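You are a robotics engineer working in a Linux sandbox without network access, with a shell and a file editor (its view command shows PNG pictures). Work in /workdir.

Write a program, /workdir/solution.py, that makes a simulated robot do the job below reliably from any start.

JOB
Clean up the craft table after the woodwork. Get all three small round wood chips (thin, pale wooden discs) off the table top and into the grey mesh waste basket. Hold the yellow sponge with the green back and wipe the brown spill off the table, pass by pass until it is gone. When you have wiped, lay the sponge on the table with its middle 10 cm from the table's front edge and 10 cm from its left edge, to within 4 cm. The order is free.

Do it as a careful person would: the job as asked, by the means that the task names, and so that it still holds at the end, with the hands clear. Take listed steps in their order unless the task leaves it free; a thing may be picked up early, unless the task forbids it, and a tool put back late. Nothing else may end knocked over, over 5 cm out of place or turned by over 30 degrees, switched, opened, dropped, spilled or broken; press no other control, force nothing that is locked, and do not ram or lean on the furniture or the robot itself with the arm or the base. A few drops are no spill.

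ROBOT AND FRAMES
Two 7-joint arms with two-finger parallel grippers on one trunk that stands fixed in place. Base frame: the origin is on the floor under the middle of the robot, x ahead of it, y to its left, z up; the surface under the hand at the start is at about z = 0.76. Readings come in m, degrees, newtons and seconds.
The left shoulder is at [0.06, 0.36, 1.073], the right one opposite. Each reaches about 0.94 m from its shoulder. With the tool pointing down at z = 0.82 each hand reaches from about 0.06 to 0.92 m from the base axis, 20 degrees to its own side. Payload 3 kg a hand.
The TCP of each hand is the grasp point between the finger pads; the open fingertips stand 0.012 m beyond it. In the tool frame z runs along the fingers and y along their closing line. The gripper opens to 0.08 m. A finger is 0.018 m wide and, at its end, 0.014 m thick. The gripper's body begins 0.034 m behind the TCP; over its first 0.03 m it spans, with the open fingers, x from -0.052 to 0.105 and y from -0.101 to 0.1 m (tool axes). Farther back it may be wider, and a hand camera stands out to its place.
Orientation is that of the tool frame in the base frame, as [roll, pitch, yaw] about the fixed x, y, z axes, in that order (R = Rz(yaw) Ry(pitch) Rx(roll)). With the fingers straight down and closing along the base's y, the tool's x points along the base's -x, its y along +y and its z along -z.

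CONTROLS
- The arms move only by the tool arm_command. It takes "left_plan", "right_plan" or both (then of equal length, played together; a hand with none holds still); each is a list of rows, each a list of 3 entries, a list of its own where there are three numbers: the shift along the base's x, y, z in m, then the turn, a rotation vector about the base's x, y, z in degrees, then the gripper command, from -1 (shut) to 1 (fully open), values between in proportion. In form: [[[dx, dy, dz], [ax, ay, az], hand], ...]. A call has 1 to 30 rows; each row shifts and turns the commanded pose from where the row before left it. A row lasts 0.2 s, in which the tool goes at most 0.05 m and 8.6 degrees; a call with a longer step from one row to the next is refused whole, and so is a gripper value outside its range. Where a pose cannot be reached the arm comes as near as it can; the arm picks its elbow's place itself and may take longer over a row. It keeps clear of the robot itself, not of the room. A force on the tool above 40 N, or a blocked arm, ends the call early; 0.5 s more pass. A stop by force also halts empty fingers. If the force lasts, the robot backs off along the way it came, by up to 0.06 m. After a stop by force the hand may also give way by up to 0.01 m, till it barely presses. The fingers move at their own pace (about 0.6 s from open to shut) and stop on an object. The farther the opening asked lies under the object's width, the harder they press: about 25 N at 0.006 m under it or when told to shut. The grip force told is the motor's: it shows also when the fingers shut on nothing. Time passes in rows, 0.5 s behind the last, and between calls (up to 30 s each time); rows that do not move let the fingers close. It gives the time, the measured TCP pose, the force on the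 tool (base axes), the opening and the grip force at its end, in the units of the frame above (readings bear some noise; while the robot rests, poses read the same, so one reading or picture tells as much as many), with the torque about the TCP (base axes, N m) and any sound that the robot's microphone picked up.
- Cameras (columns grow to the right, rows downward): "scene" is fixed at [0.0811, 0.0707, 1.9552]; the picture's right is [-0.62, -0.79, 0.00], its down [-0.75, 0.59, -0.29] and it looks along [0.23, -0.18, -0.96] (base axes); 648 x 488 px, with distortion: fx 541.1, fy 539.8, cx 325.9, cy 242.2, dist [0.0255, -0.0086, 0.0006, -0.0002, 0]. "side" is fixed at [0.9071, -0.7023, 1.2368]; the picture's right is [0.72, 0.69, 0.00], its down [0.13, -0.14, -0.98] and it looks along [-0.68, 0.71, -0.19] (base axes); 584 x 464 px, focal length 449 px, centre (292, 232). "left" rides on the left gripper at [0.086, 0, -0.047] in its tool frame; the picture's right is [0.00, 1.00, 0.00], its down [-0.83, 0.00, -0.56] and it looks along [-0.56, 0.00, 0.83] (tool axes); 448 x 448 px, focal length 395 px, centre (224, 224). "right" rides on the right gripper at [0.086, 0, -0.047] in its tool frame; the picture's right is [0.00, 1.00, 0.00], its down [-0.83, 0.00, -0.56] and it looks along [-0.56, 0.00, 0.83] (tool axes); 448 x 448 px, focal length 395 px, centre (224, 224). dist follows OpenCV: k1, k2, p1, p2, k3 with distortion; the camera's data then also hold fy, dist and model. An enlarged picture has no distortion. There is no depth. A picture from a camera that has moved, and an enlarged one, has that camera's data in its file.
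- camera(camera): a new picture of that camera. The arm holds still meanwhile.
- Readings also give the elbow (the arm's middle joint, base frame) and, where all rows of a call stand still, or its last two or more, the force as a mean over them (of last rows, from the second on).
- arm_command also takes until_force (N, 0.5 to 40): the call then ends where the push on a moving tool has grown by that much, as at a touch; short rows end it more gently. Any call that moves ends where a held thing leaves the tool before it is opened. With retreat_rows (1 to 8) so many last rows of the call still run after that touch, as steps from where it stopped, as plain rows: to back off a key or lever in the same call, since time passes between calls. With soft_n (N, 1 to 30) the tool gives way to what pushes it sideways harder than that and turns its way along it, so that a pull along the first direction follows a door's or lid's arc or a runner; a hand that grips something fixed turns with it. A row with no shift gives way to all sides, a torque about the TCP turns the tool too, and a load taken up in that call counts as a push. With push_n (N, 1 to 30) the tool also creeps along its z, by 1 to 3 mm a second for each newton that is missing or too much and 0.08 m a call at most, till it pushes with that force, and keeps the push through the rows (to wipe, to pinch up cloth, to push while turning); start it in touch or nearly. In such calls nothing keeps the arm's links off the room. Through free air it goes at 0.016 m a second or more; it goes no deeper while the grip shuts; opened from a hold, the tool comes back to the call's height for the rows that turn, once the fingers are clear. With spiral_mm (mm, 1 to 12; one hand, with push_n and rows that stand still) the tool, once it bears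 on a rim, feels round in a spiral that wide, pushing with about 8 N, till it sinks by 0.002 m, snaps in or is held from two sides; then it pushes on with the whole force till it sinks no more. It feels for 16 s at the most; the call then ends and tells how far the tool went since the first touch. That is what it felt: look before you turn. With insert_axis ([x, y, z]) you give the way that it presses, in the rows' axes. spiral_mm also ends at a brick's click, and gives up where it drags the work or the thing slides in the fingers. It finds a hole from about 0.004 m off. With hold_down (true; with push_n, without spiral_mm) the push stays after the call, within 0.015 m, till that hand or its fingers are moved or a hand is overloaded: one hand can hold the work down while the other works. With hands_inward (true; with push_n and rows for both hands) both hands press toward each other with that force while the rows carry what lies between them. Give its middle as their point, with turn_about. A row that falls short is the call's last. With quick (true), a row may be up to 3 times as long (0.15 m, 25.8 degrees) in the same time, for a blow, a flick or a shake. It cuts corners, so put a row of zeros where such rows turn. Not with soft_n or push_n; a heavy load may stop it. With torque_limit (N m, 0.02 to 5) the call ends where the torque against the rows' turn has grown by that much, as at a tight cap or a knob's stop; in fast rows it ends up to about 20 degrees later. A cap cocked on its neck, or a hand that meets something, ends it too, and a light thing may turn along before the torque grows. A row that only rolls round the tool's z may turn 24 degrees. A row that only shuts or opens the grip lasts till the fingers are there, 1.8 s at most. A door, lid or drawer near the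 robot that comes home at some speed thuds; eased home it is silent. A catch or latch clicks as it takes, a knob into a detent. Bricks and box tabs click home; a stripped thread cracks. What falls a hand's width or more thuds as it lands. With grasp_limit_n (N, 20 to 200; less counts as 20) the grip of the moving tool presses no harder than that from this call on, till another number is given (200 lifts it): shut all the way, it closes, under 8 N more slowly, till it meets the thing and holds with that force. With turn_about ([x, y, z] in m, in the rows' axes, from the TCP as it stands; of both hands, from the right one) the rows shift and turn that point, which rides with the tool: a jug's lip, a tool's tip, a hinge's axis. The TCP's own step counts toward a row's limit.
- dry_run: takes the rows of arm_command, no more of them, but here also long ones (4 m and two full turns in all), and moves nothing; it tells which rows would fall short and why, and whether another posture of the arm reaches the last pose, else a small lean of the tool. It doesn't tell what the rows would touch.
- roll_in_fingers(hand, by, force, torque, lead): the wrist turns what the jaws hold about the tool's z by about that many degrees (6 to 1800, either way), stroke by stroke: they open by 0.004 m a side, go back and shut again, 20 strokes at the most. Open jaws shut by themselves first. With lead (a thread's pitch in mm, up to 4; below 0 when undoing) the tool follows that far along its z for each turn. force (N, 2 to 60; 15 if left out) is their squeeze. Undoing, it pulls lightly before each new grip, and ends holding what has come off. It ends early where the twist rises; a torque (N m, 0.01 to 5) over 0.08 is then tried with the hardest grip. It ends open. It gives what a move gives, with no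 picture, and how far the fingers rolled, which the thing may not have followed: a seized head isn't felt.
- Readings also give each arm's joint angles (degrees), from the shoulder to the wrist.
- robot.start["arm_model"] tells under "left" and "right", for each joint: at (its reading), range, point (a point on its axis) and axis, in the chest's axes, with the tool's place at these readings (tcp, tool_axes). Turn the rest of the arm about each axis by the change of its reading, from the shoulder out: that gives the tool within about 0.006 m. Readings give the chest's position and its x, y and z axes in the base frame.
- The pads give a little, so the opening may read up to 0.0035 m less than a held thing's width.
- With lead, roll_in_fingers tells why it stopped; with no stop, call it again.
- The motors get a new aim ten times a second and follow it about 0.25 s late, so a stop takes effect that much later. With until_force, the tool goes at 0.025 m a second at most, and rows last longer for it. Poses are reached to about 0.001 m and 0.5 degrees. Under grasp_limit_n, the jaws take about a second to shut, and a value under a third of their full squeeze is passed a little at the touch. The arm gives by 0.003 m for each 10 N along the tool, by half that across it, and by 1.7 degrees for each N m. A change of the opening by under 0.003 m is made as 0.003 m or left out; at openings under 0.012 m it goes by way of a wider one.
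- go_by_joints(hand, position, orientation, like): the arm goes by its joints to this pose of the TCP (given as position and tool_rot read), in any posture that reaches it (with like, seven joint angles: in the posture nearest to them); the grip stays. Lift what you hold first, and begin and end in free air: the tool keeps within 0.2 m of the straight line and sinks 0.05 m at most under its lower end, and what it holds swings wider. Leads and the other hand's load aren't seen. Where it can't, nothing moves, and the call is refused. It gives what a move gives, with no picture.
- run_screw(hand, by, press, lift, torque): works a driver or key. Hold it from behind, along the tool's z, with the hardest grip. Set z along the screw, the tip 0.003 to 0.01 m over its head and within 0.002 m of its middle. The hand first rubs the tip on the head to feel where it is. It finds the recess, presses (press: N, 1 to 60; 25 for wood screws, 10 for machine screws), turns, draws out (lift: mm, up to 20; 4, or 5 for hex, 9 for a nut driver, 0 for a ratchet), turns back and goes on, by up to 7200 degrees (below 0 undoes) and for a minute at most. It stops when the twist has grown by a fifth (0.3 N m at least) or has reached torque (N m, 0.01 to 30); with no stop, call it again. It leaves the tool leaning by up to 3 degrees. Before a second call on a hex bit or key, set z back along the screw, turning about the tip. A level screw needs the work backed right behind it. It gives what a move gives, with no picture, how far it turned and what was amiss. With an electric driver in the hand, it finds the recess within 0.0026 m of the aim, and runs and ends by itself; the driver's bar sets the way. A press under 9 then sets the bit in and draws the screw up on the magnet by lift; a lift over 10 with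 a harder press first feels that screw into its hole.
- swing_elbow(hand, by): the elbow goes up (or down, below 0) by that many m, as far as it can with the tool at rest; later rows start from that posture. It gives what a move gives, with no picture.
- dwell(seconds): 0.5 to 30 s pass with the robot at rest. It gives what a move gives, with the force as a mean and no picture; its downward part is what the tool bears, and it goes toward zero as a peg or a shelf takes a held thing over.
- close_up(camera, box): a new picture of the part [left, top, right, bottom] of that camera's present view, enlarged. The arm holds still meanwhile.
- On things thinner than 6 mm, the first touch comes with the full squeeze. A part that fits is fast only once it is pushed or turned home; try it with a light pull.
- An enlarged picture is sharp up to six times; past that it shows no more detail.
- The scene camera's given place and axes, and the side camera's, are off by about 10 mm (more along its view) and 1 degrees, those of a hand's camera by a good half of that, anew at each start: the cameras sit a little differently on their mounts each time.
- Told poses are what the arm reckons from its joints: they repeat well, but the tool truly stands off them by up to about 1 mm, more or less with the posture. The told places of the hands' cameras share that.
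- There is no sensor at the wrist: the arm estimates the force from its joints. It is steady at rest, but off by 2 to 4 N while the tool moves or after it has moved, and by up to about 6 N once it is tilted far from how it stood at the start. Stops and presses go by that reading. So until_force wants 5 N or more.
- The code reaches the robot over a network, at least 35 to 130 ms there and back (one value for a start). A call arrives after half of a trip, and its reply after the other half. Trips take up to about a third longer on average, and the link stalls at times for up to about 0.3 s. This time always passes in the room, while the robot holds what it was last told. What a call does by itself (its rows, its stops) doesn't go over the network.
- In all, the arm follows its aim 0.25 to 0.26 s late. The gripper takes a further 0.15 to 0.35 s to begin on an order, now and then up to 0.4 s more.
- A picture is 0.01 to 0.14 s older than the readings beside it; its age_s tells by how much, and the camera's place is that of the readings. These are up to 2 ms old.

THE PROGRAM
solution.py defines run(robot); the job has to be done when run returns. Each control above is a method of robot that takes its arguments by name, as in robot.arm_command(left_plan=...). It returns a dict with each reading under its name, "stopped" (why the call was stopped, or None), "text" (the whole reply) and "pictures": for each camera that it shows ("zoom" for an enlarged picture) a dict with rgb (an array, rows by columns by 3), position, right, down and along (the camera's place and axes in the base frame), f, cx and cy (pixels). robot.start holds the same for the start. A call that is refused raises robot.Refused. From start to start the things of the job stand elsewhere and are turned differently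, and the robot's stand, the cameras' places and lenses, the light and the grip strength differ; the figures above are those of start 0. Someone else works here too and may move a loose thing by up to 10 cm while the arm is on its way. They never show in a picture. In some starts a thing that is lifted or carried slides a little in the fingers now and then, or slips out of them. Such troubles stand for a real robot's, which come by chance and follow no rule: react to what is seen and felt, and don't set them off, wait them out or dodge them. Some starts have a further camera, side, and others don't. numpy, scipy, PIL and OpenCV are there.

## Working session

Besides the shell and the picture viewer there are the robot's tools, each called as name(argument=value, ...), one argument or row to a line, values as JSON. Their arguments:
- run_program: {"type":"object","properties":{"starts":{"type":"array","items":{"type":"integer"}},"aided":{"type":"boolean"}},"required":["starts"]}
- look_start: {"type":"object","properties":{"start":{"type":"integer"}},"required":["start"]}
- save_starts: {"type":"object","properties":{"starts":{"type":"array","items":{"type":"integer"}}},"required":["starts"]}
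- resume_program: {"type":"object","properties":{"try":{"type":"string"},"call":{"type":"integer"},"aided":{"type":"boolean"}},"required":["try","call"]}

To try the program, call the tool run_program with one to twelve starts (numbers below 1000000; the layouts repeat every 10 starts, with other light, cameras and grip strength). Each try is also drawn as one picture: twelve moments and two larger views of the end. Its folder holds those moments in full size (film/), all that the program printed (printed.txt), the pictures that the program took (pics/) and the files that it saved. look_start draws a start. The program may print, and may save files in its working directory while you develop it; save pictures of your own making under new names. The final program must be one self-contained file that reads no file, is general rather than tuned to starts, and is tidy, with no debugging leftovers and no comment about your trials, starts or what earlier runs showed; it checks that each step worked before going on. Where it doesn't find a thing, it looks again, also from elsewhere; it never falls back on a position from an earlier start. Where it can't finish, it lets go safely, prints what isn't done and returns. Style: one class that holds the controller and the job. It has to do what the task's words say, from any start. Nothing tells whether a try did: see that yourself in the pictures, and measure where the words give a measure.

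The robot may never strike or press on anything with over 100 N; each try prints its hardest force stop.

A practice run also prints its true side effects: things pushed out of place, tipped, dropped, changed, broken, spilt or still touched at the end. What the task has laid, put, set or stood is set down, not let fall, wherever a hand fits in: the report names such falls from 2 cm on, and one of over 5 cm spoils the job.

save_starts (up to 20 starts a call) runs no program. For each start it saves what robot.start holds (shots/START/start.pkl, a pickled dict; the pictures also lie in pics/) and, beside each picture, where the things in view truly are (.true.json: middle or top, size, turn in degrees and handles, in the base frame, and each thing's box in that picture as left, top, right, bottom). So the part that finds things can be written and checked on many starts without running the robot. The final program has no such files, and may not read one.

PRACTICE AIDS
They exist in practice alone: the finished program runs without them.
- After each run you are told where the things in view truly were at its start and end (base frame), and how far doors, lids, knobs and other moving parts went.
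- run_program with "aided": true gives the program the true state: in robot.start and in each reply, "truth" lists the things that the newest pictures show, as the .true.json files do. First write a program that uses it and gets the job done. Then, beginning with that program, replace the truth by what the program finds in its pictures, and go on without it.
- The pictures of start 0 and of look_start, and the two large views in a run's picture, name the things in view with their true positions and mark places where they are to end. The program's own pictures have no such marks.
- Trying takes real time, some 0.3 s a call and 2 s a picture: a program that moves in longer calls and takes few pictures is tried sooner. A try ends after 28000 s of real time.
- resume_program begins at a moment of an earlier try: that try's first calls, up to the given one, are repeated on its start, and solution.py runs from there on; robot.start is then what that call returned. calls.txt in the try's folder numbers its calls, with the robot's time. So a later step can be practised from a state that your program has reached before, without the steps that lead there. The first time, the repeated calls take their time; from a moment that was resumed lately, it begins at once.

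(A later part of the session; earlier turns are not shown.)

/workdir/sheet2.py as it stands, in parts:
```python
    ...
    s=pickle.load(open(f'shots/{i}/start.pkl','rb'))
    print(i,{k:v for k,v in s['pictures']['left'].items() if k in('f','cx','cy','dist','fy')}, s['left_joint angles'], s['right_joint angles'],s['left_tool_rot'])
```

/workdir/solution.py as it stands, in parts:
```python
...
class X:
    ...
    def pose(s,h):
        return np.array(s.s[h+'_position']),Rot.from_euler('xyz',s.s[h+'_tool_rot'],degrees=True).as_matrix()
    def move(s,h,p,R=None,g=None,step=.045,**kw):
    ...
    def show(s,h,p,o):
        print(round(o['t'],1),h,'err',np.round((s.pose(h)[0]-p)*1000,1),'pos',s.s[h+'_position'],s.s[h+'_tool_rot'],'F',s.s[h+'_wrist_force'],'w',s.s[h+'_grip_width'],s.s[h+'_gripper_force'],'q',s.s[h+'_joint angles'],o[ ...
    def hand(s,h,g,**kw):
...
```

View /workdir/m.png

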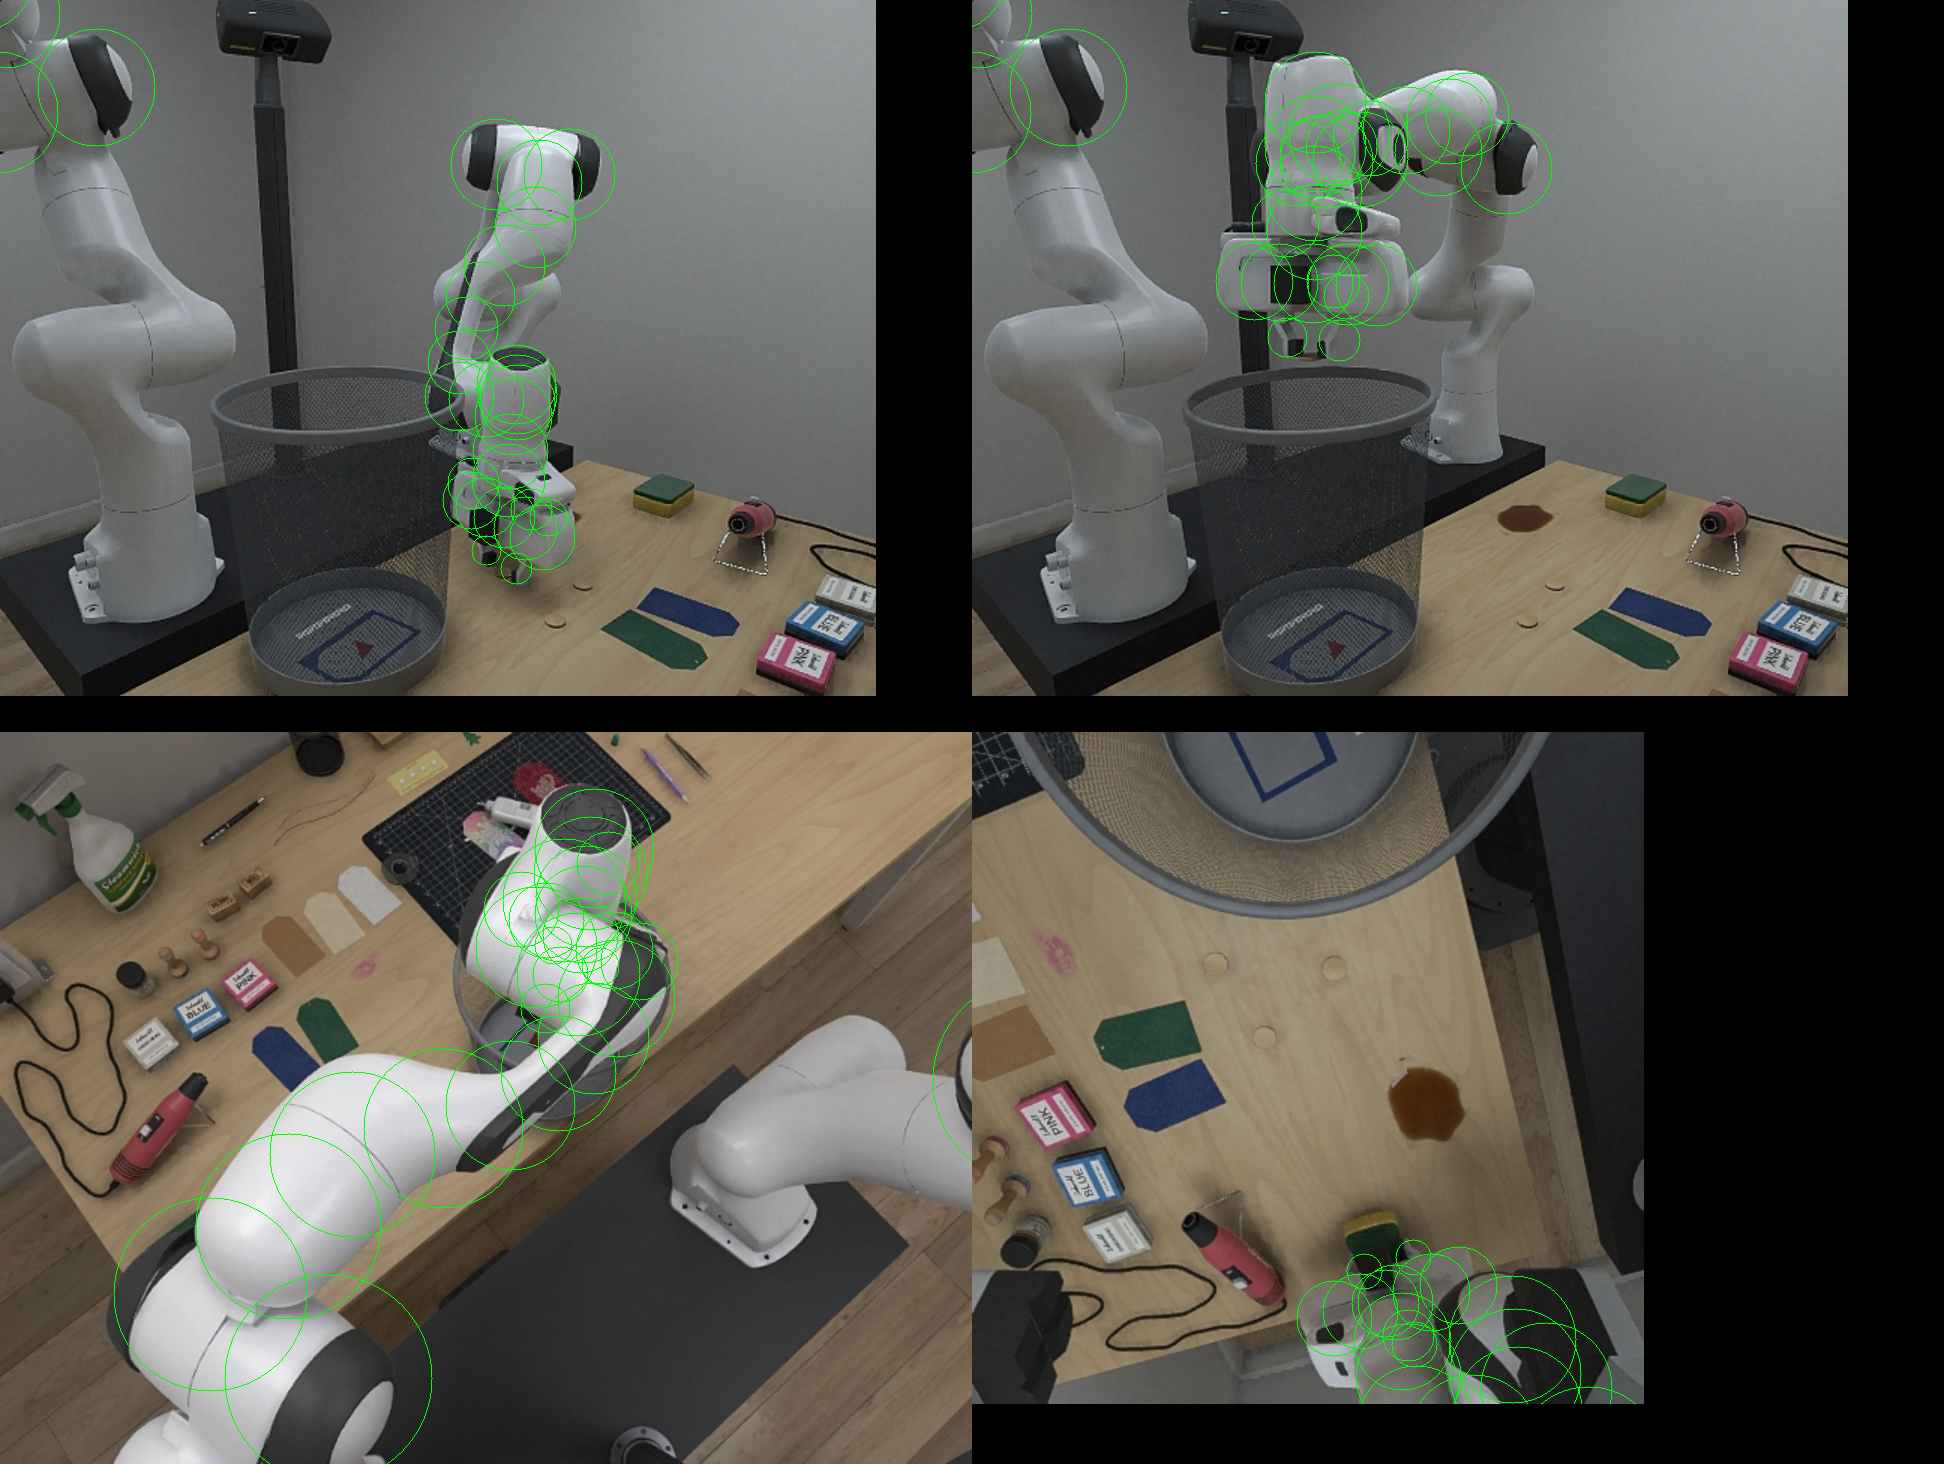

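```bash
mkdir -p /workdir/src; cd /workdir/src; cat > 0_head.py <<'E'
"""Clean the craft table: chips into the basket, spill wiped, sponge laid at the corner."""
import itertools

import cv2
import numpy as np
from scipy import ndimage
from scipy.spatial.transform import Rotation

# The things of the job (m).
CHIP_COUNT, CHIP_RADIUS, CHIP_HEIGHT = 3, 0.0125, 0.004
SPONGE_LENGTH, SPONGE_WIDTH, SPONGE_HEIGHT = 0.09, 0.06, 0.032
BASKET_HEIGHT, RIM_RADIUS, FOOT_RADIUS = 0.29, 0.13, 0.108
SPONGE_INSET = 0.10

# The robot (m).
SIDE = {"left": 1, "right": -1}
OTHER = {"left": "right", "right": "left"}
FULL_OPENING, TIP_REACH, FINGER_HALF_WIDTH = 0.08, 0.012, 0.009
CAMERA_PLACE = np.array([0.086, 0.0, -0.047])
CAMERA_SLANT = 34.2
UP = np.array([0.0, 0.0, 1.0])

# Balls that enclose the hand (tool x, y, z, radius) and the forearm (aside, behind the wrist, radius).
HAND_BALLS = np.array(
    [(0, 0, z, 0.052) for z in (-0.25, -0.207, -0.16, -0.12)]
    + [(0, y, z, 0.034) for y in (-0.075, -0.037, 0, 0.037, 0.075) for z in (-0.056, -0.085)]
    + [(-0.06, 0, -0.125, 0.033), (0, 0.06, -0.125, 0.033), (0.086, 0, -0.052, 0.027),
       (0.05, 0, -0.07, 0.03), (0, 0.03, -0.005, 0.02), (0, -0.03, -0.005, 0.02)])
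FOREARM_BALLS = np.array(
    [(0, 0, 0.055), (0.045, 0, 0.055), (0.085, 0, 0.052), (0.09, 0.05, 0.048), (0.085, 0.1, 0.048),
     (0.07, 0.15, 0.052), (0.04, 0.2, 0.062), (0, 0.26, 0.066), (0, 0.33, 0.08)])

# How the job is done (m, N).
TRAVEL_HEIGHT = 0.38
CHIP_OPENING, SPONGE_OPENING = 0.05, 0.042
SPONGE_GRIP_HEIGHT = 0.027
WIPE_FORCE, LANE_STEP = 7.0, 0.03


def attitude(heading, lean):
    """Tool axes with the camera facing `heading` and the fingers `lean` degrees ahead of straight down."""
    angles = np.stack(np.broadcast_arrays(heading, -np.asarray(lean)), -1)
    return Rotation.from_euler("ZY", angles, degrees=True).as_matrix() @ np.diag([-1.0, 1.0, -1.0])


def bearing(vector):
    return np.degrees(np.arctan2(vector[..., 1], vector[..., 0]))


def direction(degrees):
    return np.stack([np.cos(np.radians(degrees)), np.sin(np.radians(degrees))], -1)


def wrapped(degrees):
    return (degrees + 180) % 360 - 180


def at_height(xy, z):
    xy = np.asarray(xy, float)[..., :2]
    return np.concatenate([xy, np.broadcast_to(z, xy.shape[:-1])[..., None]], -1)


def distance(a, b):
    return np.linalg.norm(np.asarray(a)[..., :2] - np.asarray(b)[..., :2], axis=-1)


def choices(*options):
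    """Every combination of the options, as one array for each of them."""
    return np.array(list(itertools.product(*options)), float).T


class CraftTableCleaner:
    """Drives the robot, finds the things in its pictures and does the job."""

    def __init__(self, robot):
        self.robot = robot
        self.state = dict(robot.start)
        self.model = robot.start["arm_model"]
        self.chest = np.array(robot.start["chest position"])
        self.opening = dict.fromkeys(SIDE, FULL_OPENING)
        self.camera_shift = {}
        self.table_z = 0.76
        self.corner = None
        self.table_axes = np.eye(2)
        self.basket = None
        self.views = []
        self.binned = 0

E
cat > 1_kin.py <<'E'
    # ---------------------------------------------------------------- arm model

    def forward(self, hand, joints):
        """TCP, tool axes, joint points and joint axes for each row of joint angles."""
        arm = self.model[hand]
        turn = np.tile(np.eye(3), (len(joints), 1, 1))
        shift = np.tile(self.chest, (len(joints), 1))
        points, axes = [], []
        for j, (point, axis) in enumerate(zip(np.array(arm["point"]), np.array(arm["axis"]))):
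            points.append(turn @ point + shift)
            axes.append(turn @ axis)
            turn = turn @ Rotation.from_rotvec(np.outer(joints[:, j] - arm["at"][j], axis), degrees=True).as_matrix()
            shift = points[-1] - turn @ point
        tcp = turn @ np.array(arm["tcp"]) + shift
        return tcp, turn @ np.array(arm["tool_axes"]).T, np.stack(points, 1), np.stack(axes, 1)

    def inverse(self, hand, joints, position, axes, rounds):
        """The least change of the joints that reaches each pose, and what is left of the way."""
        for _ in range(rounds):
            tcp, tool, points, hinges = self.forward(hand, joints)
            error = np.hstack([position - tcp, Rotation.from_matrix(axes @ tool.transpose(0, 2, 1)).as_rotvec()])
            jacobian = np.concatenate([np.cross(hinges, tcp[:, None] - points), hinges], 2)
            square = jacobian.transpose(0, 2, 1) @ jacobian + 1e-5 * np.eye(6)
            step = np.degrees(jacobian @ np.linalg.solve(square, error[..., None]))[..., 0]
            joints = joints + step / np.maximum(1, np.abs(step).max(1, keepdims=True) / 20)
        return joints, np.linalg.norm(error, axis=1)

    def shoulder(self, hand):
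        return self.chest + self.model[hand]["point"][0]

    def posture(self, hand, position, axes, swivel=0):
        """Elbow-up joint angles for each pose, the arm twisted by about `swivel`, and their margin."""
        side = SIDE[hand]
        azimuth = bearing(position - 0.2 * axes[:, :, 2] - self.shoulder(hand))
        joints = np.tile([0.0, 5, 0, 125, 0, 50, 0], (len(position), 1))
        joints[:, 0] = -side * azimuth - swivel
        joints[:, 2] = swivel
        joints[:, 6] = wrapped(side * (bearing(axes[:, :, 1]) - 90 - azimuth) + 45) - 45
        joints, miss = self.inverse(hand, joints, position, axes, 16)
        return joints, np.where(miss < 2e-3, self.margin(hand, joints), -1.0)

    def margin(self, hand, joints):
        """Room between the arm and the basket (m); below zero also near the end of a joint."""
        low, high = np.array(self.model[hand]["range"]).T
        low[3] += 35
        slack = np.minimum(joints - low, high - joints).min(1) - 4
        room = np.where(slack < 0, -1.0, 0.1)
        if self.basket is None:
            return room
        tcp, tool, points, hinges = self.forward(hand, joints)
        wrist, aside = points[:, 5], -SIDE[hand] * hinges[:, 5]
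        back = hinges[:, 4] * np.sign(np.sum(hinges[:, 4] * (points[:, 3] - wrist), 1, keepdims=True))
        centres = np.concatenate([tcp[:, None] + HAND_BALLS[:, :3] @ tool.transpose(0, 2, 1),
                                  wrist[:, None] + FOREARM_BALLS[:, :2] @ np.stack([aside, back], 1)], 1)
        rise = (centres[..., 2] - self.table_z) / BASKET_HEIGHT
        beside = distance(centres, self.basket) - np.interp(rise, [0, 1], [FOOT_RADIUS, RIM_RADIUS])
        above = (rise - 1) * BASKET_HEIGHT
        gap = np.where((beside > 0) & (above > 0), np.hypot(beside, above), np.maximum(beside, above))
        return np.minimum(room, (gap - np.r_[HAND_BALLS[:, 3], FOREARM_BALLS[:, 2]]).min(1))

    def trace(self, hand, joints, route):
        """Follow straight lines through (position, axes) pairs as the arm would: last joints, least margin."""
        start, start_axes = self.forward(hand, joints)[:2]
        least = np.full(len(joints), 0.1)
        for end, end_axes in route:
            turn = Rotation.from_matrix(end_axes @ start_axes.transpose(0, 2, 1)).as_rotvec()
            count = int(max(np.abs(end - start).max() / 0.03, np.abs(turn).max() / 0.15)) + 1
            for part in np.arange(1, count + 1) / count:
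                axes = Rotation.from_rotvec(part * turn).as_matrix() @ start_axes
                joints, miss = self.inverse(hand, joints, start + part * (end - start), axes, 3)
                least = np.minimum(least, np.where(miss < 3e-3, self.margin(hand, joints), -1.0))
            start, start_axes = self.forward(hand, joints)[:2]
        return joints, least

    # ---------------------------------------------------------------- controller

    def call(self, control, **arguments):
        reply = getattr(self.robot, control)(**arguments)
        self.state.update(reply)
        return reply

    def position(self, hand):
        return np.array(self.state[hand + "_position"])

    def axes(self, hand):
        return Rotation.from_euler("xyz", self.state[hand + "_tool_rot"], degrees=True).as_matrix()

    def joints(self, hand, copies=1):
        return np.tile(np.array(self.state[hand + "_joint angles"], float), (copies, 1))

    def rows(self, hand, shift, turn=(0, 0, 0), count=1, **options):
        """Spread a shift and a turn over `count` rows; returns why the arm stopped early, if it did."""
        row = [(np.array(shift) / count).tolist(), (np.array(turn) / count).tolist(),
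               2 * self.opening[hand] / FULL_OPENING - 1]
        for done in range(0, count, 30):
            stopped = self.call("arm_command", **{hand + "_plan": [row] * min(30, count - done)}, **options)["stopped"]
            if stopped:
                return stopped
        return None

    def move(self, hand, position, axes=None, step=0.04):
        """Straight to a pose. Returns False if a held thing is lost on the way."""
        axes = self.axes(hand) if axes is None else axes
        loaded = self.holding(hand)
        for _ in range(8):
            shift = position - self.position(hand)
            turn = Rotation.from_matrix(axes @ self.axes(hand).T).as_rotvec(degrees=True)
            count = int(max(np.linalg.norm(shift) / step, np.linalg.norm(turn) / 7.5)) + 1
            stopped = self.rows(hand, shift, turn, count)
            if loaded and not self.holding(hand):
                return False
            if not stopped:
                break
            if "held thing" not in stopped:
                raise RuntimeError(stopped)
        if np.linalg.norm(position - self.position(hand)) > 0.015:
            raise RuntimeError("the %s hand fell short of its aim" % hand)
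        return True

    def set_opening(self, hand, opening):
        self.opening[hand] = opening
        self.rows(hand, (0, 0, 0))

    def holding(self, hand):
        width = self.state[hand + "_grip_width"]
        return self.opening[hand] < CHIP_OPENING and width > 0.003 and self.state[hand + "_gripper_force"] > 1.5

    def feel_down(self, hand, lowest, step):
        """Lower the tool until it touches, to `lowest` at most; True if it touched."""
        drop = self.position(hand)[2] - lowest
        return drop > 0 and bool(self.rows(hand, -drop * UP, count=int(drop / step) + 1, until_force=5))

    def rise(self, hand):
        """Up to travel height on the roomiest of a few straight ways."""
        here, axes = self.position(hand), self.axes(hand)
        height = self.table_z + TRAVEL_HEIGHT
        if here[2] > height - 0.03:
            return
        if here[2] < self.table_z + 0.07:
            self.move(hand, here - 0.06 * axes[:, 2])
            here = self.position(hand)
        aside, way = choices((0, 0.05, 0.1, 0.15), range(0, 360, 45))
        ends = at_height(here[:2] + aside[:, None] * direction(way), height)
        margin = self.trace(hand, self.joints(hand, len(ends)), [(ends, axes)])[1]
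        self.move(hand, ends[np.argmax(np.minimum(margin, 0.05) - 0.05 * aside)])

    def travel(self, hand, position, axes, joints):
        """Take an empty hand above everything on the table to a pose, in the posture `joints`."""
        self.rise(hand)
        angles = Rotation.from_matrix(axes).as_euler("xyz", degrees=True)
        try:
            self.call("go_by_joints", hand=hand, position=position.tolist(), orientation=angles.tolist(),
                      like=joints.tolist())
        except self.robot.Refused as refusal:
            print("DEV refused", refusal)
        if np.linalg.norm(position - self.position(hand)) > 0.01:
            self.move(hand, position, axes)

E
cat > 3_job.py <<'E'
    # ---------------------------------------------------------------- where to look from

    def on_table(self, from_front, from_left):
        """Base x, y of the point that far from the table's front and left edges."""
        return self.corner + self.table_axes @ [from_front, -from_left]

    def look_at(self, hand, point, height=0.5, slant=15, heading=None):
        """Bring the hand's camera `height` above the table, aimed at `point`, and take a picture."""
        if heading is None:
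            heading = bearing(point - self.shoulder(hand)[:2])
        slants, turns, heights = choices(range(0, 56, 5), (0, -20, 20, -45, 45, -90, 90), (height, 0.46))
        axes = attitude(heading + turns, slants - CAMERA_SLANT)
        back = (heights * np.tan(np.radians(slants - 4)))[:, None] * direction(heading + turns)
        positions = at_height(point - back, self.table_z + heights) - axes @ CAMERA_PLACE
        joints, margin = self.posture(hand, positions, axes)
        cost = np.abs(slants - slant) + np.abs(turns) / 3 + 50 * np.abs(heights - height)
        crowded = SIDE[hand] * (positions[:, 1] - self.position(OTHER[hand])[1]) < 0.3
        cost[(margin < 0.03) | crowded | (positions[:, 2] < self.table_z + TRAVEL_HEIGHT - 0.02)] = np.inf
        best = np.argmin(cost)
        if np.isfinite(cost[best]):
            self.travel(hand, positions[best], axes[best], joints[best])
        return self.view(hand)

    def park(self, hand):
        """Put the idle hand high up on its own side, its camera on the basket."""
        side = SIDE[hand]
        target = np.array([0.45, -0.3]) if self.basket is None else self.basket
        position = np.array([0.36, side * max(0.66, side * target[1] + 0.3), self.table_z + 0.6])
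        slant = np.degrees(np.arctan2(distance(target, position) + 0.08, 0.65 - 0.6 * BASKET_HEIGHT))
        axes = attitude(bearing(target - position[:2]), slant - 3 - CAMERA_SLANT)
        if np.linalg.norm(position - self.position(hand)) > 0.02 or np.abs(axes - self.axes(hand)).max() > 0.1:
            self.travel(hand, position, axes, self.posture(hand, position[None], axes[None])[0][0])

    # ---------------------------------------------------------------- chips

    def pinch_pose(self, chip, heading, lean):
        """The pose in which the fingertips stand on the table on both sides of a chip."""
        axes = attitude(heading, lean)
        contact = np.stack(np.broadcast_arrays(np.clip(lean / 4000, -0.005, 0.005), 0, TIP_REACH), -1)
        height = TIP_REACH * np.cos(np.radians(lean)) + FINGER_HALF_WIDTH * np.abs(np.sin(np.radians(lean)))
        return at_height(chip - np.einsum("...ij,...j", axes, contact)[..., :2], self.table_z + height), axes

    def lift_spot(self, chip):
        """Where a chip is raised: well inside the table's edges and clear of the basket."""
        local = self.table_axes.T @ (chip - self.corner)
        spot = self.on_table(np.clip(local[0], 0.12, 0.26), max(-local[1], 0.12))
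        away = spot - self.basket
        return self.basket + away * max(1, 0.28 / np.linalg.norm(away))

    def plan_pinch(self, hand, chip):
        """The most upright way to take a chip that keeps the arm off the basket, or None."""
        azimuth = bearing(chip - self.shoulder(hand)[:2])
        turn, lean, swivel = choices(range(-105, 106, 15), (0, 4, 8, 12, 16, -5, -10, -15, -20, -25), (-30, 0, 30))
        grasp, axes = self.pinch_pose(chip, azimuth + turn, lean)
        joints, margin = self.posture(hand, grasp, axes, swivel)
        cost = np.abs(lean) + np.abs(turn) / 20 + np.abs(swivel) / 10 + 30 * self.crowding(grasp, axes)
        keep = np.argsort(cost + 500 * np.maximum(0.05 - margin, 0))[:150]
        grasp, axes, joints, margin, cost = grasp[keep], axes[keep], joints[keep], margin[keep], cost[keep]
        spot = self.lift_spot(chip)
        top = at_height(grasp + at_height(spot - chip, 0) / 2 - 0.2 * axes[:, :, 2], self.table_z + TRAVEL_HEIGHT)
        entry, margin_in = self.trace(hand, joints, [(grasp - 0.12 * axes[:, :, 2], axes), (top, axes)])
        margin_out = self.trace(hand, joints, [(at_height(spot, self.table_z + z), axes) for z in (0.07, 0.34)])[1]
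        margin = np.minimum.reduce([margin, margin_in, margin_out])
        best = np.argmin(cost + 500 * np.maximum(0.05 - margin, 0))
        if margin[best] < -0.01:
            return None
        return {"heading": azimuth + turn[keep[best]], "lean": lean[keep[best]], "top": top[best],
                "joints": entry[best], "margin": margin[best]}

    def plan_drop(self, hand, joints=None):
        """A pose just above the basket's mouth that the hand reaches (from `joints`, if given), or None."""
        spot = self.basket + 0.025 * direction(120.0 * self.binned)
        azimuth = bearing(spot - self.shoulder(hand)[:2])
        lean, short, turn = choices(range(0, 61, 10), (0, 0.02, 0.04), (0, -30, 30))
        axes = attitude(azimuth + turn, lean)
        height = self.table_z + BASKET_HEIGHT + 0.045 + 0.0009 * lean
        positions = at_height(spot - short[:, None] * direction(azimuth), height)
        if joints is None:
            margin = self.posture(hand, positions, axes)[1]
        else:
            margin = self.trace(hand, np.repeat(joints, len(lean), 0), [(positions, axes)])[1]
        cost = np.where(margin > 0.012, lean + 600 * short + np.abs(turn) / 10, np.inf)
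        best = np.argmin(cost)
        return (positions[best], axes[best]) if np.isfinite(cost[best]) else None

    def take_chip(self, hand, chip, plan):
        """Go down on a chip, looking again at each stage, and pinch it. Returns True if it is held."""
        basket = self.basket
        self.opening[hand] = CHIP_OPENING
        axes = attitude(plan["heading"], plan["lean"])
        self.travel(hand, plan["top"], axes, plan["joints"])
        print("DEV plan", hand, chip.round(3), {k: np.round(v, 3) for k, v in plan.items()}, self.joints(hand))
        for above, allowed in ((0.12, 0.03), (0.04, 0.006)):
            self.move(hand, self.pinch_pose(chip, plan["heading"], plan["lean"])[0] - above * axes[:, 2], axes)
            if above > 0.1 and distance(self.find_basket(hand), basket) > 0.015:
                return False
            seen = self.spot_chip(hand, chip)
            if seen is None or distance(seen, chip) > allowed:
                return False
            chip = seen
        grasp = self.pinch_pose(chip, plan["heading"], plan["lean"])[0]
        self.move(hand, grasp + 0.006 * UP, axes, step=0.012)
        for _ in range(3):
            touched = self.feel_down(hand, grasp[2] - 0.004, 0.0006)
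            if not touched or self.position(hand)[2] < grasp[2] + 0.002:
                break
        else:
            return False
        print("DEV touch", touched, (self.position(hand) - grasp).round(4), self.margin(hand, self.joints(hand)).round(3))
        self.set_opening(hand, 0)
        print("DEV grip", self.state[hand + "_grip_width"], self.state[hand + "_wrist_force"])
        return self.holding(hand) and self.move(hand, self.position(hand) + 0.012 * UP, step=0.006)

    def bin_chip(self, hand):
        """Carry the held chip over the basket and let it go there. Returns True if it fell in."""
        spot = self.lift_spot(self.position(hand)[:2])
        for height in (0.07, 0.34):
            if not self.move(hand, at_height(spot, self.table_z + height), step=0.03):
                return False
        for _ in range(3):
            basket = self.basket
            drop = self.plan_drop(hand, self.joints(hand))
            if drop is None:
                raise RuntimeError("the basket is out of reach")
            if not self.move(hand, *drop, step=0.03):
                return False
            if distance(self.find_basket(hand), basket) < 0.02:
                break
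        else:
            raise RuntimeError("the basket is not seen at one place")
        self.rows(hand, (0, 0, 0))
        if not self.holding(hand):
            return False
        self.set_opening(hand, CHIP_OPENING)
        print("DEV drop", self.position(hand), self.state[hand + "_tool_rot"], "thud" in self.state["text"])
        self.move(hand, at_height(self.position(hand), self.table_z + TRAVEL_HEIGHT))
        return True

    # ---------------------------------------------------------------- sponge and spill

    def lanes(self, spill):
        """Start and end of overlapping passes, parallel to the front edge, that cover the spill."""
        local = (spill - self.corner) @ self.table_axes
        near, right = local.min(0)
        far, left = local.max(0)
        near = max(near - 0.005, 0.03)
        count = int(np.ceil(max(far + 0.005 - near, 0) / LANE_STEP)) + 1
        run_up = SPONGE_WIDTH / 2 + 0.02
        return [(self.on_table(x, max(-left - run_up, 0.035)), self.on_table(x, -right + run_up))
                for x in np.linspace(max(far + 0.005, near), near, count)]

    def plan_work(self, spots):
        """The heading and the least lean with which the left hand works at all these spots."""
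        lean, turn = choices(range(0, -31, -6), (0, -15, 15))
        heading = bearing(self.table_axes[:, 0]) + turn
        margin = np.full(len(lean), 0.1)
        for spot, above in itertools.product(spots, (0, 0.05)):
            position = np.tile(at_height(spot, self.table_z + SPONGE_GRIP_HEIGHT + above), (len(lean), 1))
            joints, room = self.posture("left", position, attitude(heading, lean))
            margin = np.minimum(margin, np.where(joints[:, 3] < 168, room, -1))
        best = np.argmin(np.abs(lean) + np.abs(turn) + 1000 * np.maximum(0.02 - margin, 0))
        return heading[best], lean[best]

    def plan_grip(self, sponge, lean, work_heading):
        """The better of the two ways to grip the sponge across its width with this lean."""
        middle, angle = sponge
        heading, swivel = choices((angle, angle + 180), (0, -25, 25))
        axes = attitude(heading, lean)
        grasp = np.tile(at_height(middle, self.table_z + SPONGE_GRIP_HEIGHT), (len(heading), 1))
        joints, margin = self.posture("left", grasp, axes, swivel)
        outward = direction(bearing(middle - self.shoulder("left")[:2]))
        top = at_height(grasp[0, :2] + 0.04 * outward, self.table_z + TRAVEL_HEIGHT)
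        entry, margin_in = self.trace("left", joints, [(grasp + 0.12 * UP, axes), (top, axes)])
        margin = np.minimum(margin, margin_in)
        crowding = self.crowding(grasp, axes, sponge)
        cost = np.abs(wrapped(heading - work_heading)) / 5 + np.abs(swivel) + 300 * crowding
        best = np.argmin(cost + 3000 * np.maximum(0.02 - margin, 0))
        return {"heading": heading[best], "top": top, "joints": entry[best], "margin": margin[best],
                "crowding": crowding[best]}

    def take_sponge(self, sponge, lean, plan):
        """Go down on the sponge, looking again on the way, and lift it. Returns True if it is held."""
        self.opening["left"] = FULL_OPENING
        middle, heading = sponge[0], plan["heading"]
        self.travel("left", plan["top"], attitude(heading, lean), plan["joints"])
        print("DEV sponge plan", middle.round(3), lean, {k: np.round(v, 3) for k, v in plan.items()})
        for above, allowed in ((0.12, 0.03), (0.06, 0.008)):
            axes = attitude(heading, lean)
            grasp = at_height(middle, self.table_z + SPONGE_GRIP_HEIGHT)
            self.move("left", grasp + above * UP + 0.002 * lean * above / 0.12 * at_height(-direction(heading), 0) * 0, axes)
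            seen = self.spot_sponge(middle)
            if seen is None or distance(seen[0], middle) > allowed:
                return False
            middle, heading = seen[0], heading + wrapped(2 * (seen[1] - heading)) / 2
        grasp = at_height(middle, self.table_z + SPONGE_GRIP_HEIGHT)
        self.move("left", grasp + 0.03 * UP, attitude(heading, lean))
        if self.feel_down("left", grasp[2], 0.004) and self.position("left")[2] > grasp[2] + 0.004:
            return False
        self.set_opening("left", SPONGE_OPENING)
        print("DEV sponge grip", self.state["left_grip_width"], self.state["left_gripper_force"])
        return self.holding("left") and self.move("left", grasp + 0.04 * UP, step=0.015)

    def set_down(self, spot, axes):
        """Carry the sponge low to a spot and lower it onto the table. Returns False if it is lost."""
        rest = at_height(spot, self.table_z + SPONGE_GRIP_HEIGHT)
        for aim in (at_height(self.position("left"), rest[2] + 0.035), rest + 0.035 * UP):
            if not self.move("left", aim, axes if aim is not None and distance(aim, rest) < 1e-9 else None, step=0.03):
                return False
        touched = self.feel_down("left", rest[2] - 0.008, 0.003)
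        print("DEV set down", touched, (self.position("left") - rest).round(4), self.state["left_wrist_force"], self.joints("left"))
        return self.holding("left")

    def wipe(self, lanes, axes):
        """Wipe each lane there and back under a steady push. Returns False if the sponge is lost."""
        for start, end in lanes:
            if not self.set_down(start, axes):
                return False
            for aim in (end, start):
                shift = at_height(aim - self.position("left")[:2], 0)
                stopped = self.rows("left", shift, count=int(np.linalg.norm(shift) / 0.014) + 1,
                                    push_n=WIPE_FORCE, insert_axis=[0, 0, -1])
                print("DEV stroke", stopped, self.position("left"), self.state["left_wrist_force"], self.state["left_gripper_force"], self.state["left_tool_rot"])
                if not self.holding("left"):
                    return False
        return True

    def release_sponge(self):
        self.set_opening("left", FULL_OPENING)
        self.move("left", self.position("left") + 0.06 * UP, step=0.02)

E
cat > dev_aided.py <<'E'
    def view(self, camera):
        r = self.call("camera", camera=camera)
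        import pickle
        self.n = getattr(self, "n", 0) + 1
        tag = getattr(self, "tag", "")
        pickle.dump({"pic": r["pictures"][camera], "truth": r["truth"], "state": {k: v for k, v in self.state.items() if k not in ("pictures", "truth", "text")}}, open("v%02d_%s_%s.pkl" % (self.n, tag, camera), "wb"))
        return r["pictures"][camera]

    def things(self, name):
        return [t for t in self.state["truth"] if t["name"] == name]

    def crowding(self, grasp, axes, sponge=None):
        return np.zeros(len(grasp))

    def find_basket(self, hand):
        self.tag = "basket"
        self.view(OTHER[hand])
        self.basket = np.array(self.things("waste paper basket")[0]["centre"][:2])
        return self.basket

    def chips(self):
        return [np.array(t["centre"][:2]) for t in self.things("wooden disc") if distance(t["centre"], self.basket) > .11 and t["centre"][2] > .7]

    def spot_chip(self, hand, chip):
        self.tag = "chip"
        self.view(hand)
        return min(self.chips(), key=lambda c: distance(c, chip))

    def spot_sponge(self, middle, look=True):
        self.tag = "sponge"
        if look: self.view("left")
        s = self.things("sponge")[0]
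        c = np.array(s["corners"])
        e = max(c[1] - c[0], c[2] - c[1], key=lambda v: np.linalg.norm(v[:2]))
        return np.array(s["centre"][:2]), bearing(e)

    def work(self):
        b = np.array(self.things("waste paper basket")[0]["centre"][:2])
        table = {(354,-272):(.25,.4),(425,-276):(.3,.45),(369,-284):(.25,.4),(400,-250):(.25,.4),(366,-305):(.25,.35),(323,-466):(.2,.35),(717,-275):(.6,.45),(324,-226):(.2,.45),(493,-333):(.35,.4),(312,-443):(.2,.4)}
        self.corner = np.array(table[min(table, key=lambda k: distance(np.array(k) / 1000, b))])
        self.park("right")
        self.tag = "first"; self.view("right"); self.view("scene")
        self.look_at("left", np.array([0.48, 0.22]), 0.62, 8, 0)
        self.basket = b
        self.park("right")
        self.tag = "survey"
        self.look_at("left", self.on_table(0.15, 0.2), 0.5, 15, 0)
        self.look_at("left", self.on_table(0.17, 0.48), 0.5, 20)
        for attempt in range(8):
            chips = self.chips()
            if not chips: break
            chip = max(chips, key=lambda c: c[1])
            plan = self.plan_pinch("left", chip)
            if self.take_chip("left", chip, plan) and self.bin_chip("left"):
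                self.binned += 1
                self.tag = "dropped"; self.view("left")
            else:
                print("DEV FAILED", self.state["t"], self.state["stopped"], chip, self.position("left"))
                self.set_opening("left", CHIP_OPENING); self.rise("left"); self.tag = "after"; self.view("left")
                print("DEV chips", [t["centre"] for t in self.things("wooden disc")])
        self.tag = "spill"
        pic = self.look_at("left", self.on_table(0.12, 0.22), 0.46, 10, 0)
        rgb = pic["rgb"].astype(float)
        m = (rgb[..., 2] < .4 * rgb[..., 0]) & (rgb[..., 1] < .68 * rgb[..., 0]) & (rgb[..., 0] > 40)
        v, u = np.nonzero(ndimage.binary_opening(m, iterations=1))
        ray = pic["along"] + np.outer((u - 224) / pic["f"], pic["right"]) + np.outer((v - 224) / pic["f"], pic["down"])
        pts = (pic["position"] + ray * ((.76 - pic["position"][2]) / ray[:, 2:]))[:, :2]
        pts = pts[pts[:, 0] < self.corner[0] + .28]
        pts = pts[distance(pts, np.median(pts, 0)) < .09]
        lanes = self.lanes(pts); print("DEV lanes", np.round(lanes, 3).tolist())
        goal = self.on_table(.1, .1)
        heading, lean = self.plan_work([p for l in lanes for p in l] + [goal])
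        for attempt in range(4):
            sponge = self.spot_sponge(None, False)
            if self.take_sponge(sponge, lean, self.plan_grip(sponge, lean, heading)) and self.wipe(lanes[:3], attitude(heading, lean)):
                self.tag = "mid"; self.view("left")
                if self.wipe(lanes[3:], attitude(heading, lean)) and self.set_down(goal, attitude(heading, lean)):
                    self.release_sponge(); break
            print("DEV FAILED sponge", self.state["t"], self.state["stopped"], self.position("left"))
            self.set_opening("left", FULL_OPENING); self.rise("left"); self.view("left")
        self.tag = "end"
        self.look_at("left", self.on_table(0.12, 0.22), 0.46, 10, 0)
        self.look_at("left", self.basket, 0.55, 10)


def run(robot):
    CraftTableCleaner(robot).work()
E
cat 0_head.py 1_kin.py 3_job.py dev_aided.py > ../solution.py; cd ..; cat > t2.py <<'E'
import pickle,json,time,numpy as np
from solution import *
class R: pass
C=[(.25,.4),(.3,.45),(.25,.4),(.25,.4),(.25,.35),(.2,.35),(.6,.45),(.2,.45),(.35,.4),(.2,.4)]
for i in range(10):
    r=R(); r.start=pickle.load(open(f'shots/{i}/start.pkl','rb')); c=CraftTableCleaner(r)
    T=json.load(open(f'shots/{i}/pics/000_scene.true.json'))['things']; c.state['truth']=T
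    c.corner=np.array(C[i]); c.basket=np.array(c.things("waste paper basket")[0]['centre'][:2])
    for chip in c.chips():
        for h in SIDE:
            t=time.time(); p=c.plan_pinch(h,chip)
            print(i,h,chip,p and (round(p['heading']),p['lean'],round(p['margin'],3),p['joints'].round()),round(time.time()-t,1),end=' | ')
        print()
    d=c.plan_drop('left'); print('  drop',d and (d[0].round(3),d[1][2,2].round(2)))
    hd,lean=c.plan_work([c.on_table(.1,.1),c.on_table(.06,.15),c.on_table(.16,.35)]); print('  work',hd,lean,c.plan_grip(c.spot_sponge(None,False),lean,hd))
E
python3 t2.py | sed 's/np.float64//g;s/array//g' | tr -s ' '
```

```text
0 left [ 0.392 -0.042] (-65, (8.0), (0.047), ([ 46., -18., 1., 130., 3., 61., -20.])) 0.1 | 0 right [ 0.392 -0.042] (44, (-15.0), (0.04), ([ 75., 5., -31., 101., 3., 90., -0.])) 0.1 | 
0 left [ 0.503 -0.086] (-90, (4.0), (0.046), ([ 11., 10., 34., 98., -3., 71., -46.])) 0.1 | 0 right [ 0.503 -0.086] (17, (-20.0), (0.047), ([ 51., 26., -30., 74., 15., 104., 6.])) 0.1 | 
0 left [0.485 0.004] (-40, (0.0), (0.07), ([ 40., -1., -0., 110., -0., 71., -0.])) 0.1 | 0 right [0.485 0.004] (41, (0.0), (0.056), ([ 73., -0., -32., 109., -0., 72., 0.])) 0.1 | 
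 drop (([ 0.379, -0.272, 1.095]), (-1.0))
 work 0.0 -18.0 {'heading': (90.0), 'top': ([0.4906239 , 0.30052765, 1.14 ]), 'joints': ([ -6.72271377, -22.76398294, 6.47531599, 132.87860435,
 21.69288191, 71.31620706, 81.93890209]), 'margin': (0.1), 'crowding': (0.0)}
1 left [ 0.503 -0.012] (-55, (0.0), (0.059), ([ 40., 3., -0., 105., 0., 72., -15.])) 0.1 | 1 right [ 0.503 -0.012] (38, (0.0), (0.042), ([ 70., 1., -32., 107., 1., 72., -0.])) 0.1 | 
1 left [0.542 0.124] (-26, (0.0), (0.1), ([ 26., -4., -0., 113., 0., 71., -0.])) 0.1 | 1 right [0.542 0.124] (45, (0.0), (0.099), ([45., 24., 0., 76., -0., 80., 0.])) 0.1 | 
1 left [ 0.329 -0.004] (-54, (0.0), (0.068), ([ 51., -14., -2., 124., -1., 70., -4.])) 0.1 | 1 right [ 0.329 -0.004] (53, (0.0), (0.059), ([ 84., -17., -32., 124., -10., 71., 4.])) 0.1 | 
 drop (([ 0.45 , -0.276, 1.095]), (-1.0))
 work 0.0 -12.0 {'heading': (282.94650951563693), 'top': ([0.46792147, 0.33449474, 1.14 ]), 'joints': ([ 11.68001461, -24.30731036, -2.6508078 , 132.92692471,
 -12.54558066, 76.29125026, -64.23074819]), 'margin': (0.1), 'crowding': (0.0)}
2 left [ 0.436 -0.074] (-64, (4.0), (0.031), ([ 46., -5., -1., 115., 1., 66., -19.])) 0.1 | 2 right [ 0.436 -0.074] (37, (-15.0), (0.026), ([ 67., 9., -31., 96., 4., 91., -1.])) 0.1 | 
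2 left [0.457 0.002] (-42, (0.0), (0.07), ([ 42., -5., -0., 114., -0., 71., 0.])) 0.1 | 2 right [0.457 0.002] (42, (0.0), (0.057), ([ 75., -5., -32., 113., -3., 71., 2.])) 0.1 | 
2 left [0.262 0.128] (-49, (-5.0), (0.1), ([ 46., -32., -3., 139., -2., 78., -5.])) 0.1 | 2 right [0.262 0.128] (68, (0.0), (0.1), ([ 65., -2., -2., 110., -0., 71., -5.])) 0.1 | 
 drop (([ 0.394, -0.284, 1.095]), (-1.0))
 work 0.0 -18.0 {'heading': (356.8201698801357), 'top': ([0.50742586, 0.28324708, 1.14 ]), 'joints': ([ 8.67997461, -7.14002145, 0.21787499, 114.0752784 ,
 1.78374258, 90.98285136, 5.46416089]), 'margin': (0.1), 'crowding': (0.0)}
3 left [ 0.475 -0.03 ] (-73, (8.0), (0.048), ([ 37., -8., 1., 119., 5., 62., -37.])) 0.1 | 3 right [ 0.475 -0.03 ] (38, (-10.0), (0.027), ([ 68., 13., -31., 92., 6., 87., -3.])) 0.1 | 
3 left [0.269 0.186] (-40, (-15.0), (0.1), ([ 38., -25., -2., 132., -2., 88., -3.])) 0.1 | 3 right [0.269 0.186] (69, (0.0), (0.1), ([66., 8., -2., 98., 0., 74., -5.])) 0.1 | 
3 left [ 0.382 -0.034] (-51, (8.0), (0.031), ([ 50., -23., -1., 134., -0., 61., -2.])) 0.1 | 3 right [ 0.382 -0.034] (45, (0.0), (0.003), ([ 80., -16., -29., 124., -8., 71., 10.])) 0.1 | 
 drop (([ 0.425, -0.25 , 1.095]), (-1.0))
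 work 0.0 -18.0 {'heading': (3.2154839917481866), 'top': ([0.42030247, 0.22055959, 1.14 ]), 'joints': ([ 17.10230464, -19.9100428 , 0.58242514, 127.26617202,
 6.50538254, 89.54070509, 19.82005679]), 'margin': (0.1), 'crowding': (0.0)}
4 left [ 0.402 -0.118] (-54, (4.0), (-0.0), ([ 52., -5., -1., 115., 0., 66., -3.])) 0.1 | 4 right [ 0.402 -0.118] (35, (-15.0), (0.004), ([ 69., -1., -31., 107., 1., 89., 3.])) 0.1 | 
4 left [ 0.344 -0.016] (-53, (0.0), (0.079), ([ 52., -14., -1., 124., -0., 70., -1.])) 0.1 | 4 right [ 0.344 -0.016] (50, (0.0), (0.046), ([ 50., -19., -1., 128., -0., 70., -1.])) 0.1 | 
4 left [ 0.491 -0.036] (-43, (0.0), (0.063), ([ 43., 4., 0., 103., -0., 73., 0.])) 0.1 | 4 right [ 0.491 -0.036] (37, (0.0), (0.052), ([ 70., -5., -32., 113., -3., 71., 2.])) 0.1 | 
 drop (([ 0.391, -0.305, 1.095]), (-1.0))
 work 0.0 -12.0 {'heading': (12.946509515636905), 'top': ([0.49971666, 0.24594912, 1.14 ]), 'joints': ([ 11.41723486, -11.87052438, 0.86463826, 119.8233918 ,
 5.29338893, 82.97058112, 24.04065928]), 'margin': (0.1), 'crowding': (0.0)}
5 left [ 0.267 -0.176] (-69, (0.0), (0.073), ([ 67., 4., -1., 103., 0., 73., -2.])) 0.1 | 5 right [ 0.267 -0.176] (42, (-10.0), (0.08), ([ 40., -35., -1., 140., -1., 85., -2.])) 0.1 | 
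5 left [ 0.297 -0.046] (-60, (0.0), (0.1), ([ 59., -15., -1., 125., -0., 70., -1.])) 0.1 | 5 right [ 0.297 -0.046] (53, (0.0), (0.1), ([ 52., -28., -1., 137., -0., 72., -1.])) 0.1 | 
5 left [ 0.307 -0.137] (-64, (0.0), (0.1), ([ 63., -1., -0., 109., 0., 72., -1.])) 0.1 | 5 right [ 0.307 -0.137] (42, (0.0), (0.096), ([ 42., -41., -0., 146., -0., 75., -1.])) 0.1 | 
 drop (([ 0.348, -0.466, 1.131]), (-0.77))
 work 0.0 -24.0 {'heading': (2.544804379813087), 'top': ([0.48170501, 0.24990436, 1.14 ]), 'joints': ([ 11.15348686, -6.79187497, 0.56475578, 113.67879366,
 5.85666451, 96.419013 , 13.7043392 ]), 'margin': (0.1), 'crowding': (0.0)}
6 left [0.692 0.049] (-26, (0.0), (0.095), ([26., 33., -0., 62., 0., 85., -1.])) 0.1 | 6 right [0.692 0.049] (33, (8.0), (0.08), ([32., 30., -0., 68., 0., 74., -1.])) 0.1 | 
6 left [0.629 0.007] (-32, (0.0), (0.058), ([30., 30., -0., 66., 0., 84., -2.])) 0.1 | 6 right [0.629 0.007] (33, (0.0), (0.057), ([31., 32., -0., 63., 0., 85., -2.])) 0.1 | 
6 left [ 0.665 -0.063] (-35, (8.0), (0.037), ([32., 25., -1., 76., 1., 71., -4.])) 0.1 | 6 right [ 0.665 -0.063] (-34, (8.0), (0.036), ([33., 25., -2., 75., -7., 77., 66.])) 0.1 | 
 drop (([ 0.727, -0.261, 1.14 ]), (-0.64))
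 work 0.0 0.0 {'heading': (278.3102771675242), 'top': ([0.83699646, 0.34946816, 1.14 ]), 'joints': ([ 7.46729904e-01, 6.18919566e+01, 9.19387905e-02, 1.24797897e+01,
 -8.56386982e-02, 1.05618624e+02, -8.09144658e+01]), 'margin': (-1.0), 'crowding': (0.0)}
7 left [ 0.369 -0.021] (-66, (8.0), (0.026), ([ 45., -25., 0., 136., 3., 62., -22.])) 0.1 | 7 right [ 0.369 -0.021] (33, (-20.0), (0.024), ([ 73., 14., -31., 90., 10., 98., 9.])) 0.1 | 
7 left [0.323 0.02 ] (-52, (4.0), (0.053), ([ 52., -31., -1., 140., -0., 67., -1.])) 0.1 | 7 right [0.323 0.02 ] (55, (-10.0), (0.04), ([ 88., -3., -31., 110., -1., 83., 2.])) 0.1 | 
7 left [0.366 0.141] (-36, (0.0), (0.1), ([ 36., -33., -0., 140., -0., 73., 0.])) 0.1 | 7 right [0.366 0.141] (59, (0.0), (0.099), ([ 59., 5., -0., 103., 0., 73., -0.])) 0.1 | 
 drop (([ 0.349, -0.226, 1.095]), (-1.0))
 work 0.0 0.0 {'heading': (280.93381678575577), 'top': ([0.47242064, 0.03524635, 1.14 ]), 'joints': ([ 3.82326218e+01, -6.33651805e+00, -1.03485298e-03, 1.15657312e+02,
 -3.61742579e-03, 7.06827076e+01, -4.08319952e+01]), 'margin': (0.09234098680086666), 'crowding': (0.0)}
8 left [ 0.401 -0.017] (-48, (0.0), (0.1), ([ 46., -5., -1., 114., -0., 71., -3.])) 0.1 | 8 right [ 0.401 -0.017] (45, (0.0), (0.091), ([ 44., -9., -1., 119., -0., 70., -3.])) 0.1 | 
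8 left [ 0.609 -0.154] (-88, (8.0), (0.028), ([ 17., 33., 31., 67., -11., 78., -44.])) 0.1 | 8 right [ 0.609 -0.154] (21, (-10.0), (0.012), ([ 44., 27., -30., 73., 12., 94., -5.])) 0.1 | 
8 left [ 0.529 -0.115] (-60, (8.0), (0.038), ([ 42., 7., 0., 102., 3., 64., -20.])) 0.1 | 8 right [ 0.529 -0.115] (28, (-5.0), (0.022), ([ 59., 4., -31., 103., 2., 79., 1.])) 0.1 | 
 drop (([ 0.518, -0.333, 1.113]), (-0.94))
 work 0.0 0.0 {'heading': (301.7335191534163), 'top': ([0.61910788, 0.05483136, 1.14 ]), 'joints': ([ 2.86369726e+01, 1.39803656e+01, 3.06375991e-03, 8.99838889e+01,
 4.75887970e-05, 7.60383977e+01, -2.96314630e+01]), 'margin': (0.1), 'crowding': (0.0)}
9 left [0.394 0.115] (-36, (0.0), (0.1), ([ 36., -26., 0., 135., 0., 71., 0.])) 0.1 | 9 right [0.394 0.115] (55, (0.0), (0.1), ([ 55., 3., -0., 104., 0., 73., -0.])) 0.1 | 
9 left [ 0.223 -0.011] (-66, (0.0), (0.1), ([ 64., -24., -3., 133., -1., 71., -5.])) 0.1 | 9 right [ 0.223 -0.011] (65, (0.0), (0.1), ([ 62., -27., -3., 136., -2., 71., -5.])) 0.1 | 
9 left [ 0.398 -0.089] (-53, (0.0), (0.1), ([ 53., 0., -0., 108., -0., 72., 0.])) 0.1 | 9 right [ 0.398 -0.089] (39, (0.0), (0.1), ([ 39., -22., -0., 132., 0., 71., -0.])) 0.1 | 
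 drop (([ 0.337, -0.443, 1.122]), (-0.87))
 work 0.0 -30.0 {'heading': (26.565051177077976), 'top': ([0.41426811, 0.29138323, 1.14 ]), 'joints': ([ 1.76819604, -18.50608509, 0.61422732, 126.58430549,
 14.3272189 , 98.48844475, 27.63830175]), 'margin': (0.1), 'crowding': (0.0)}
```

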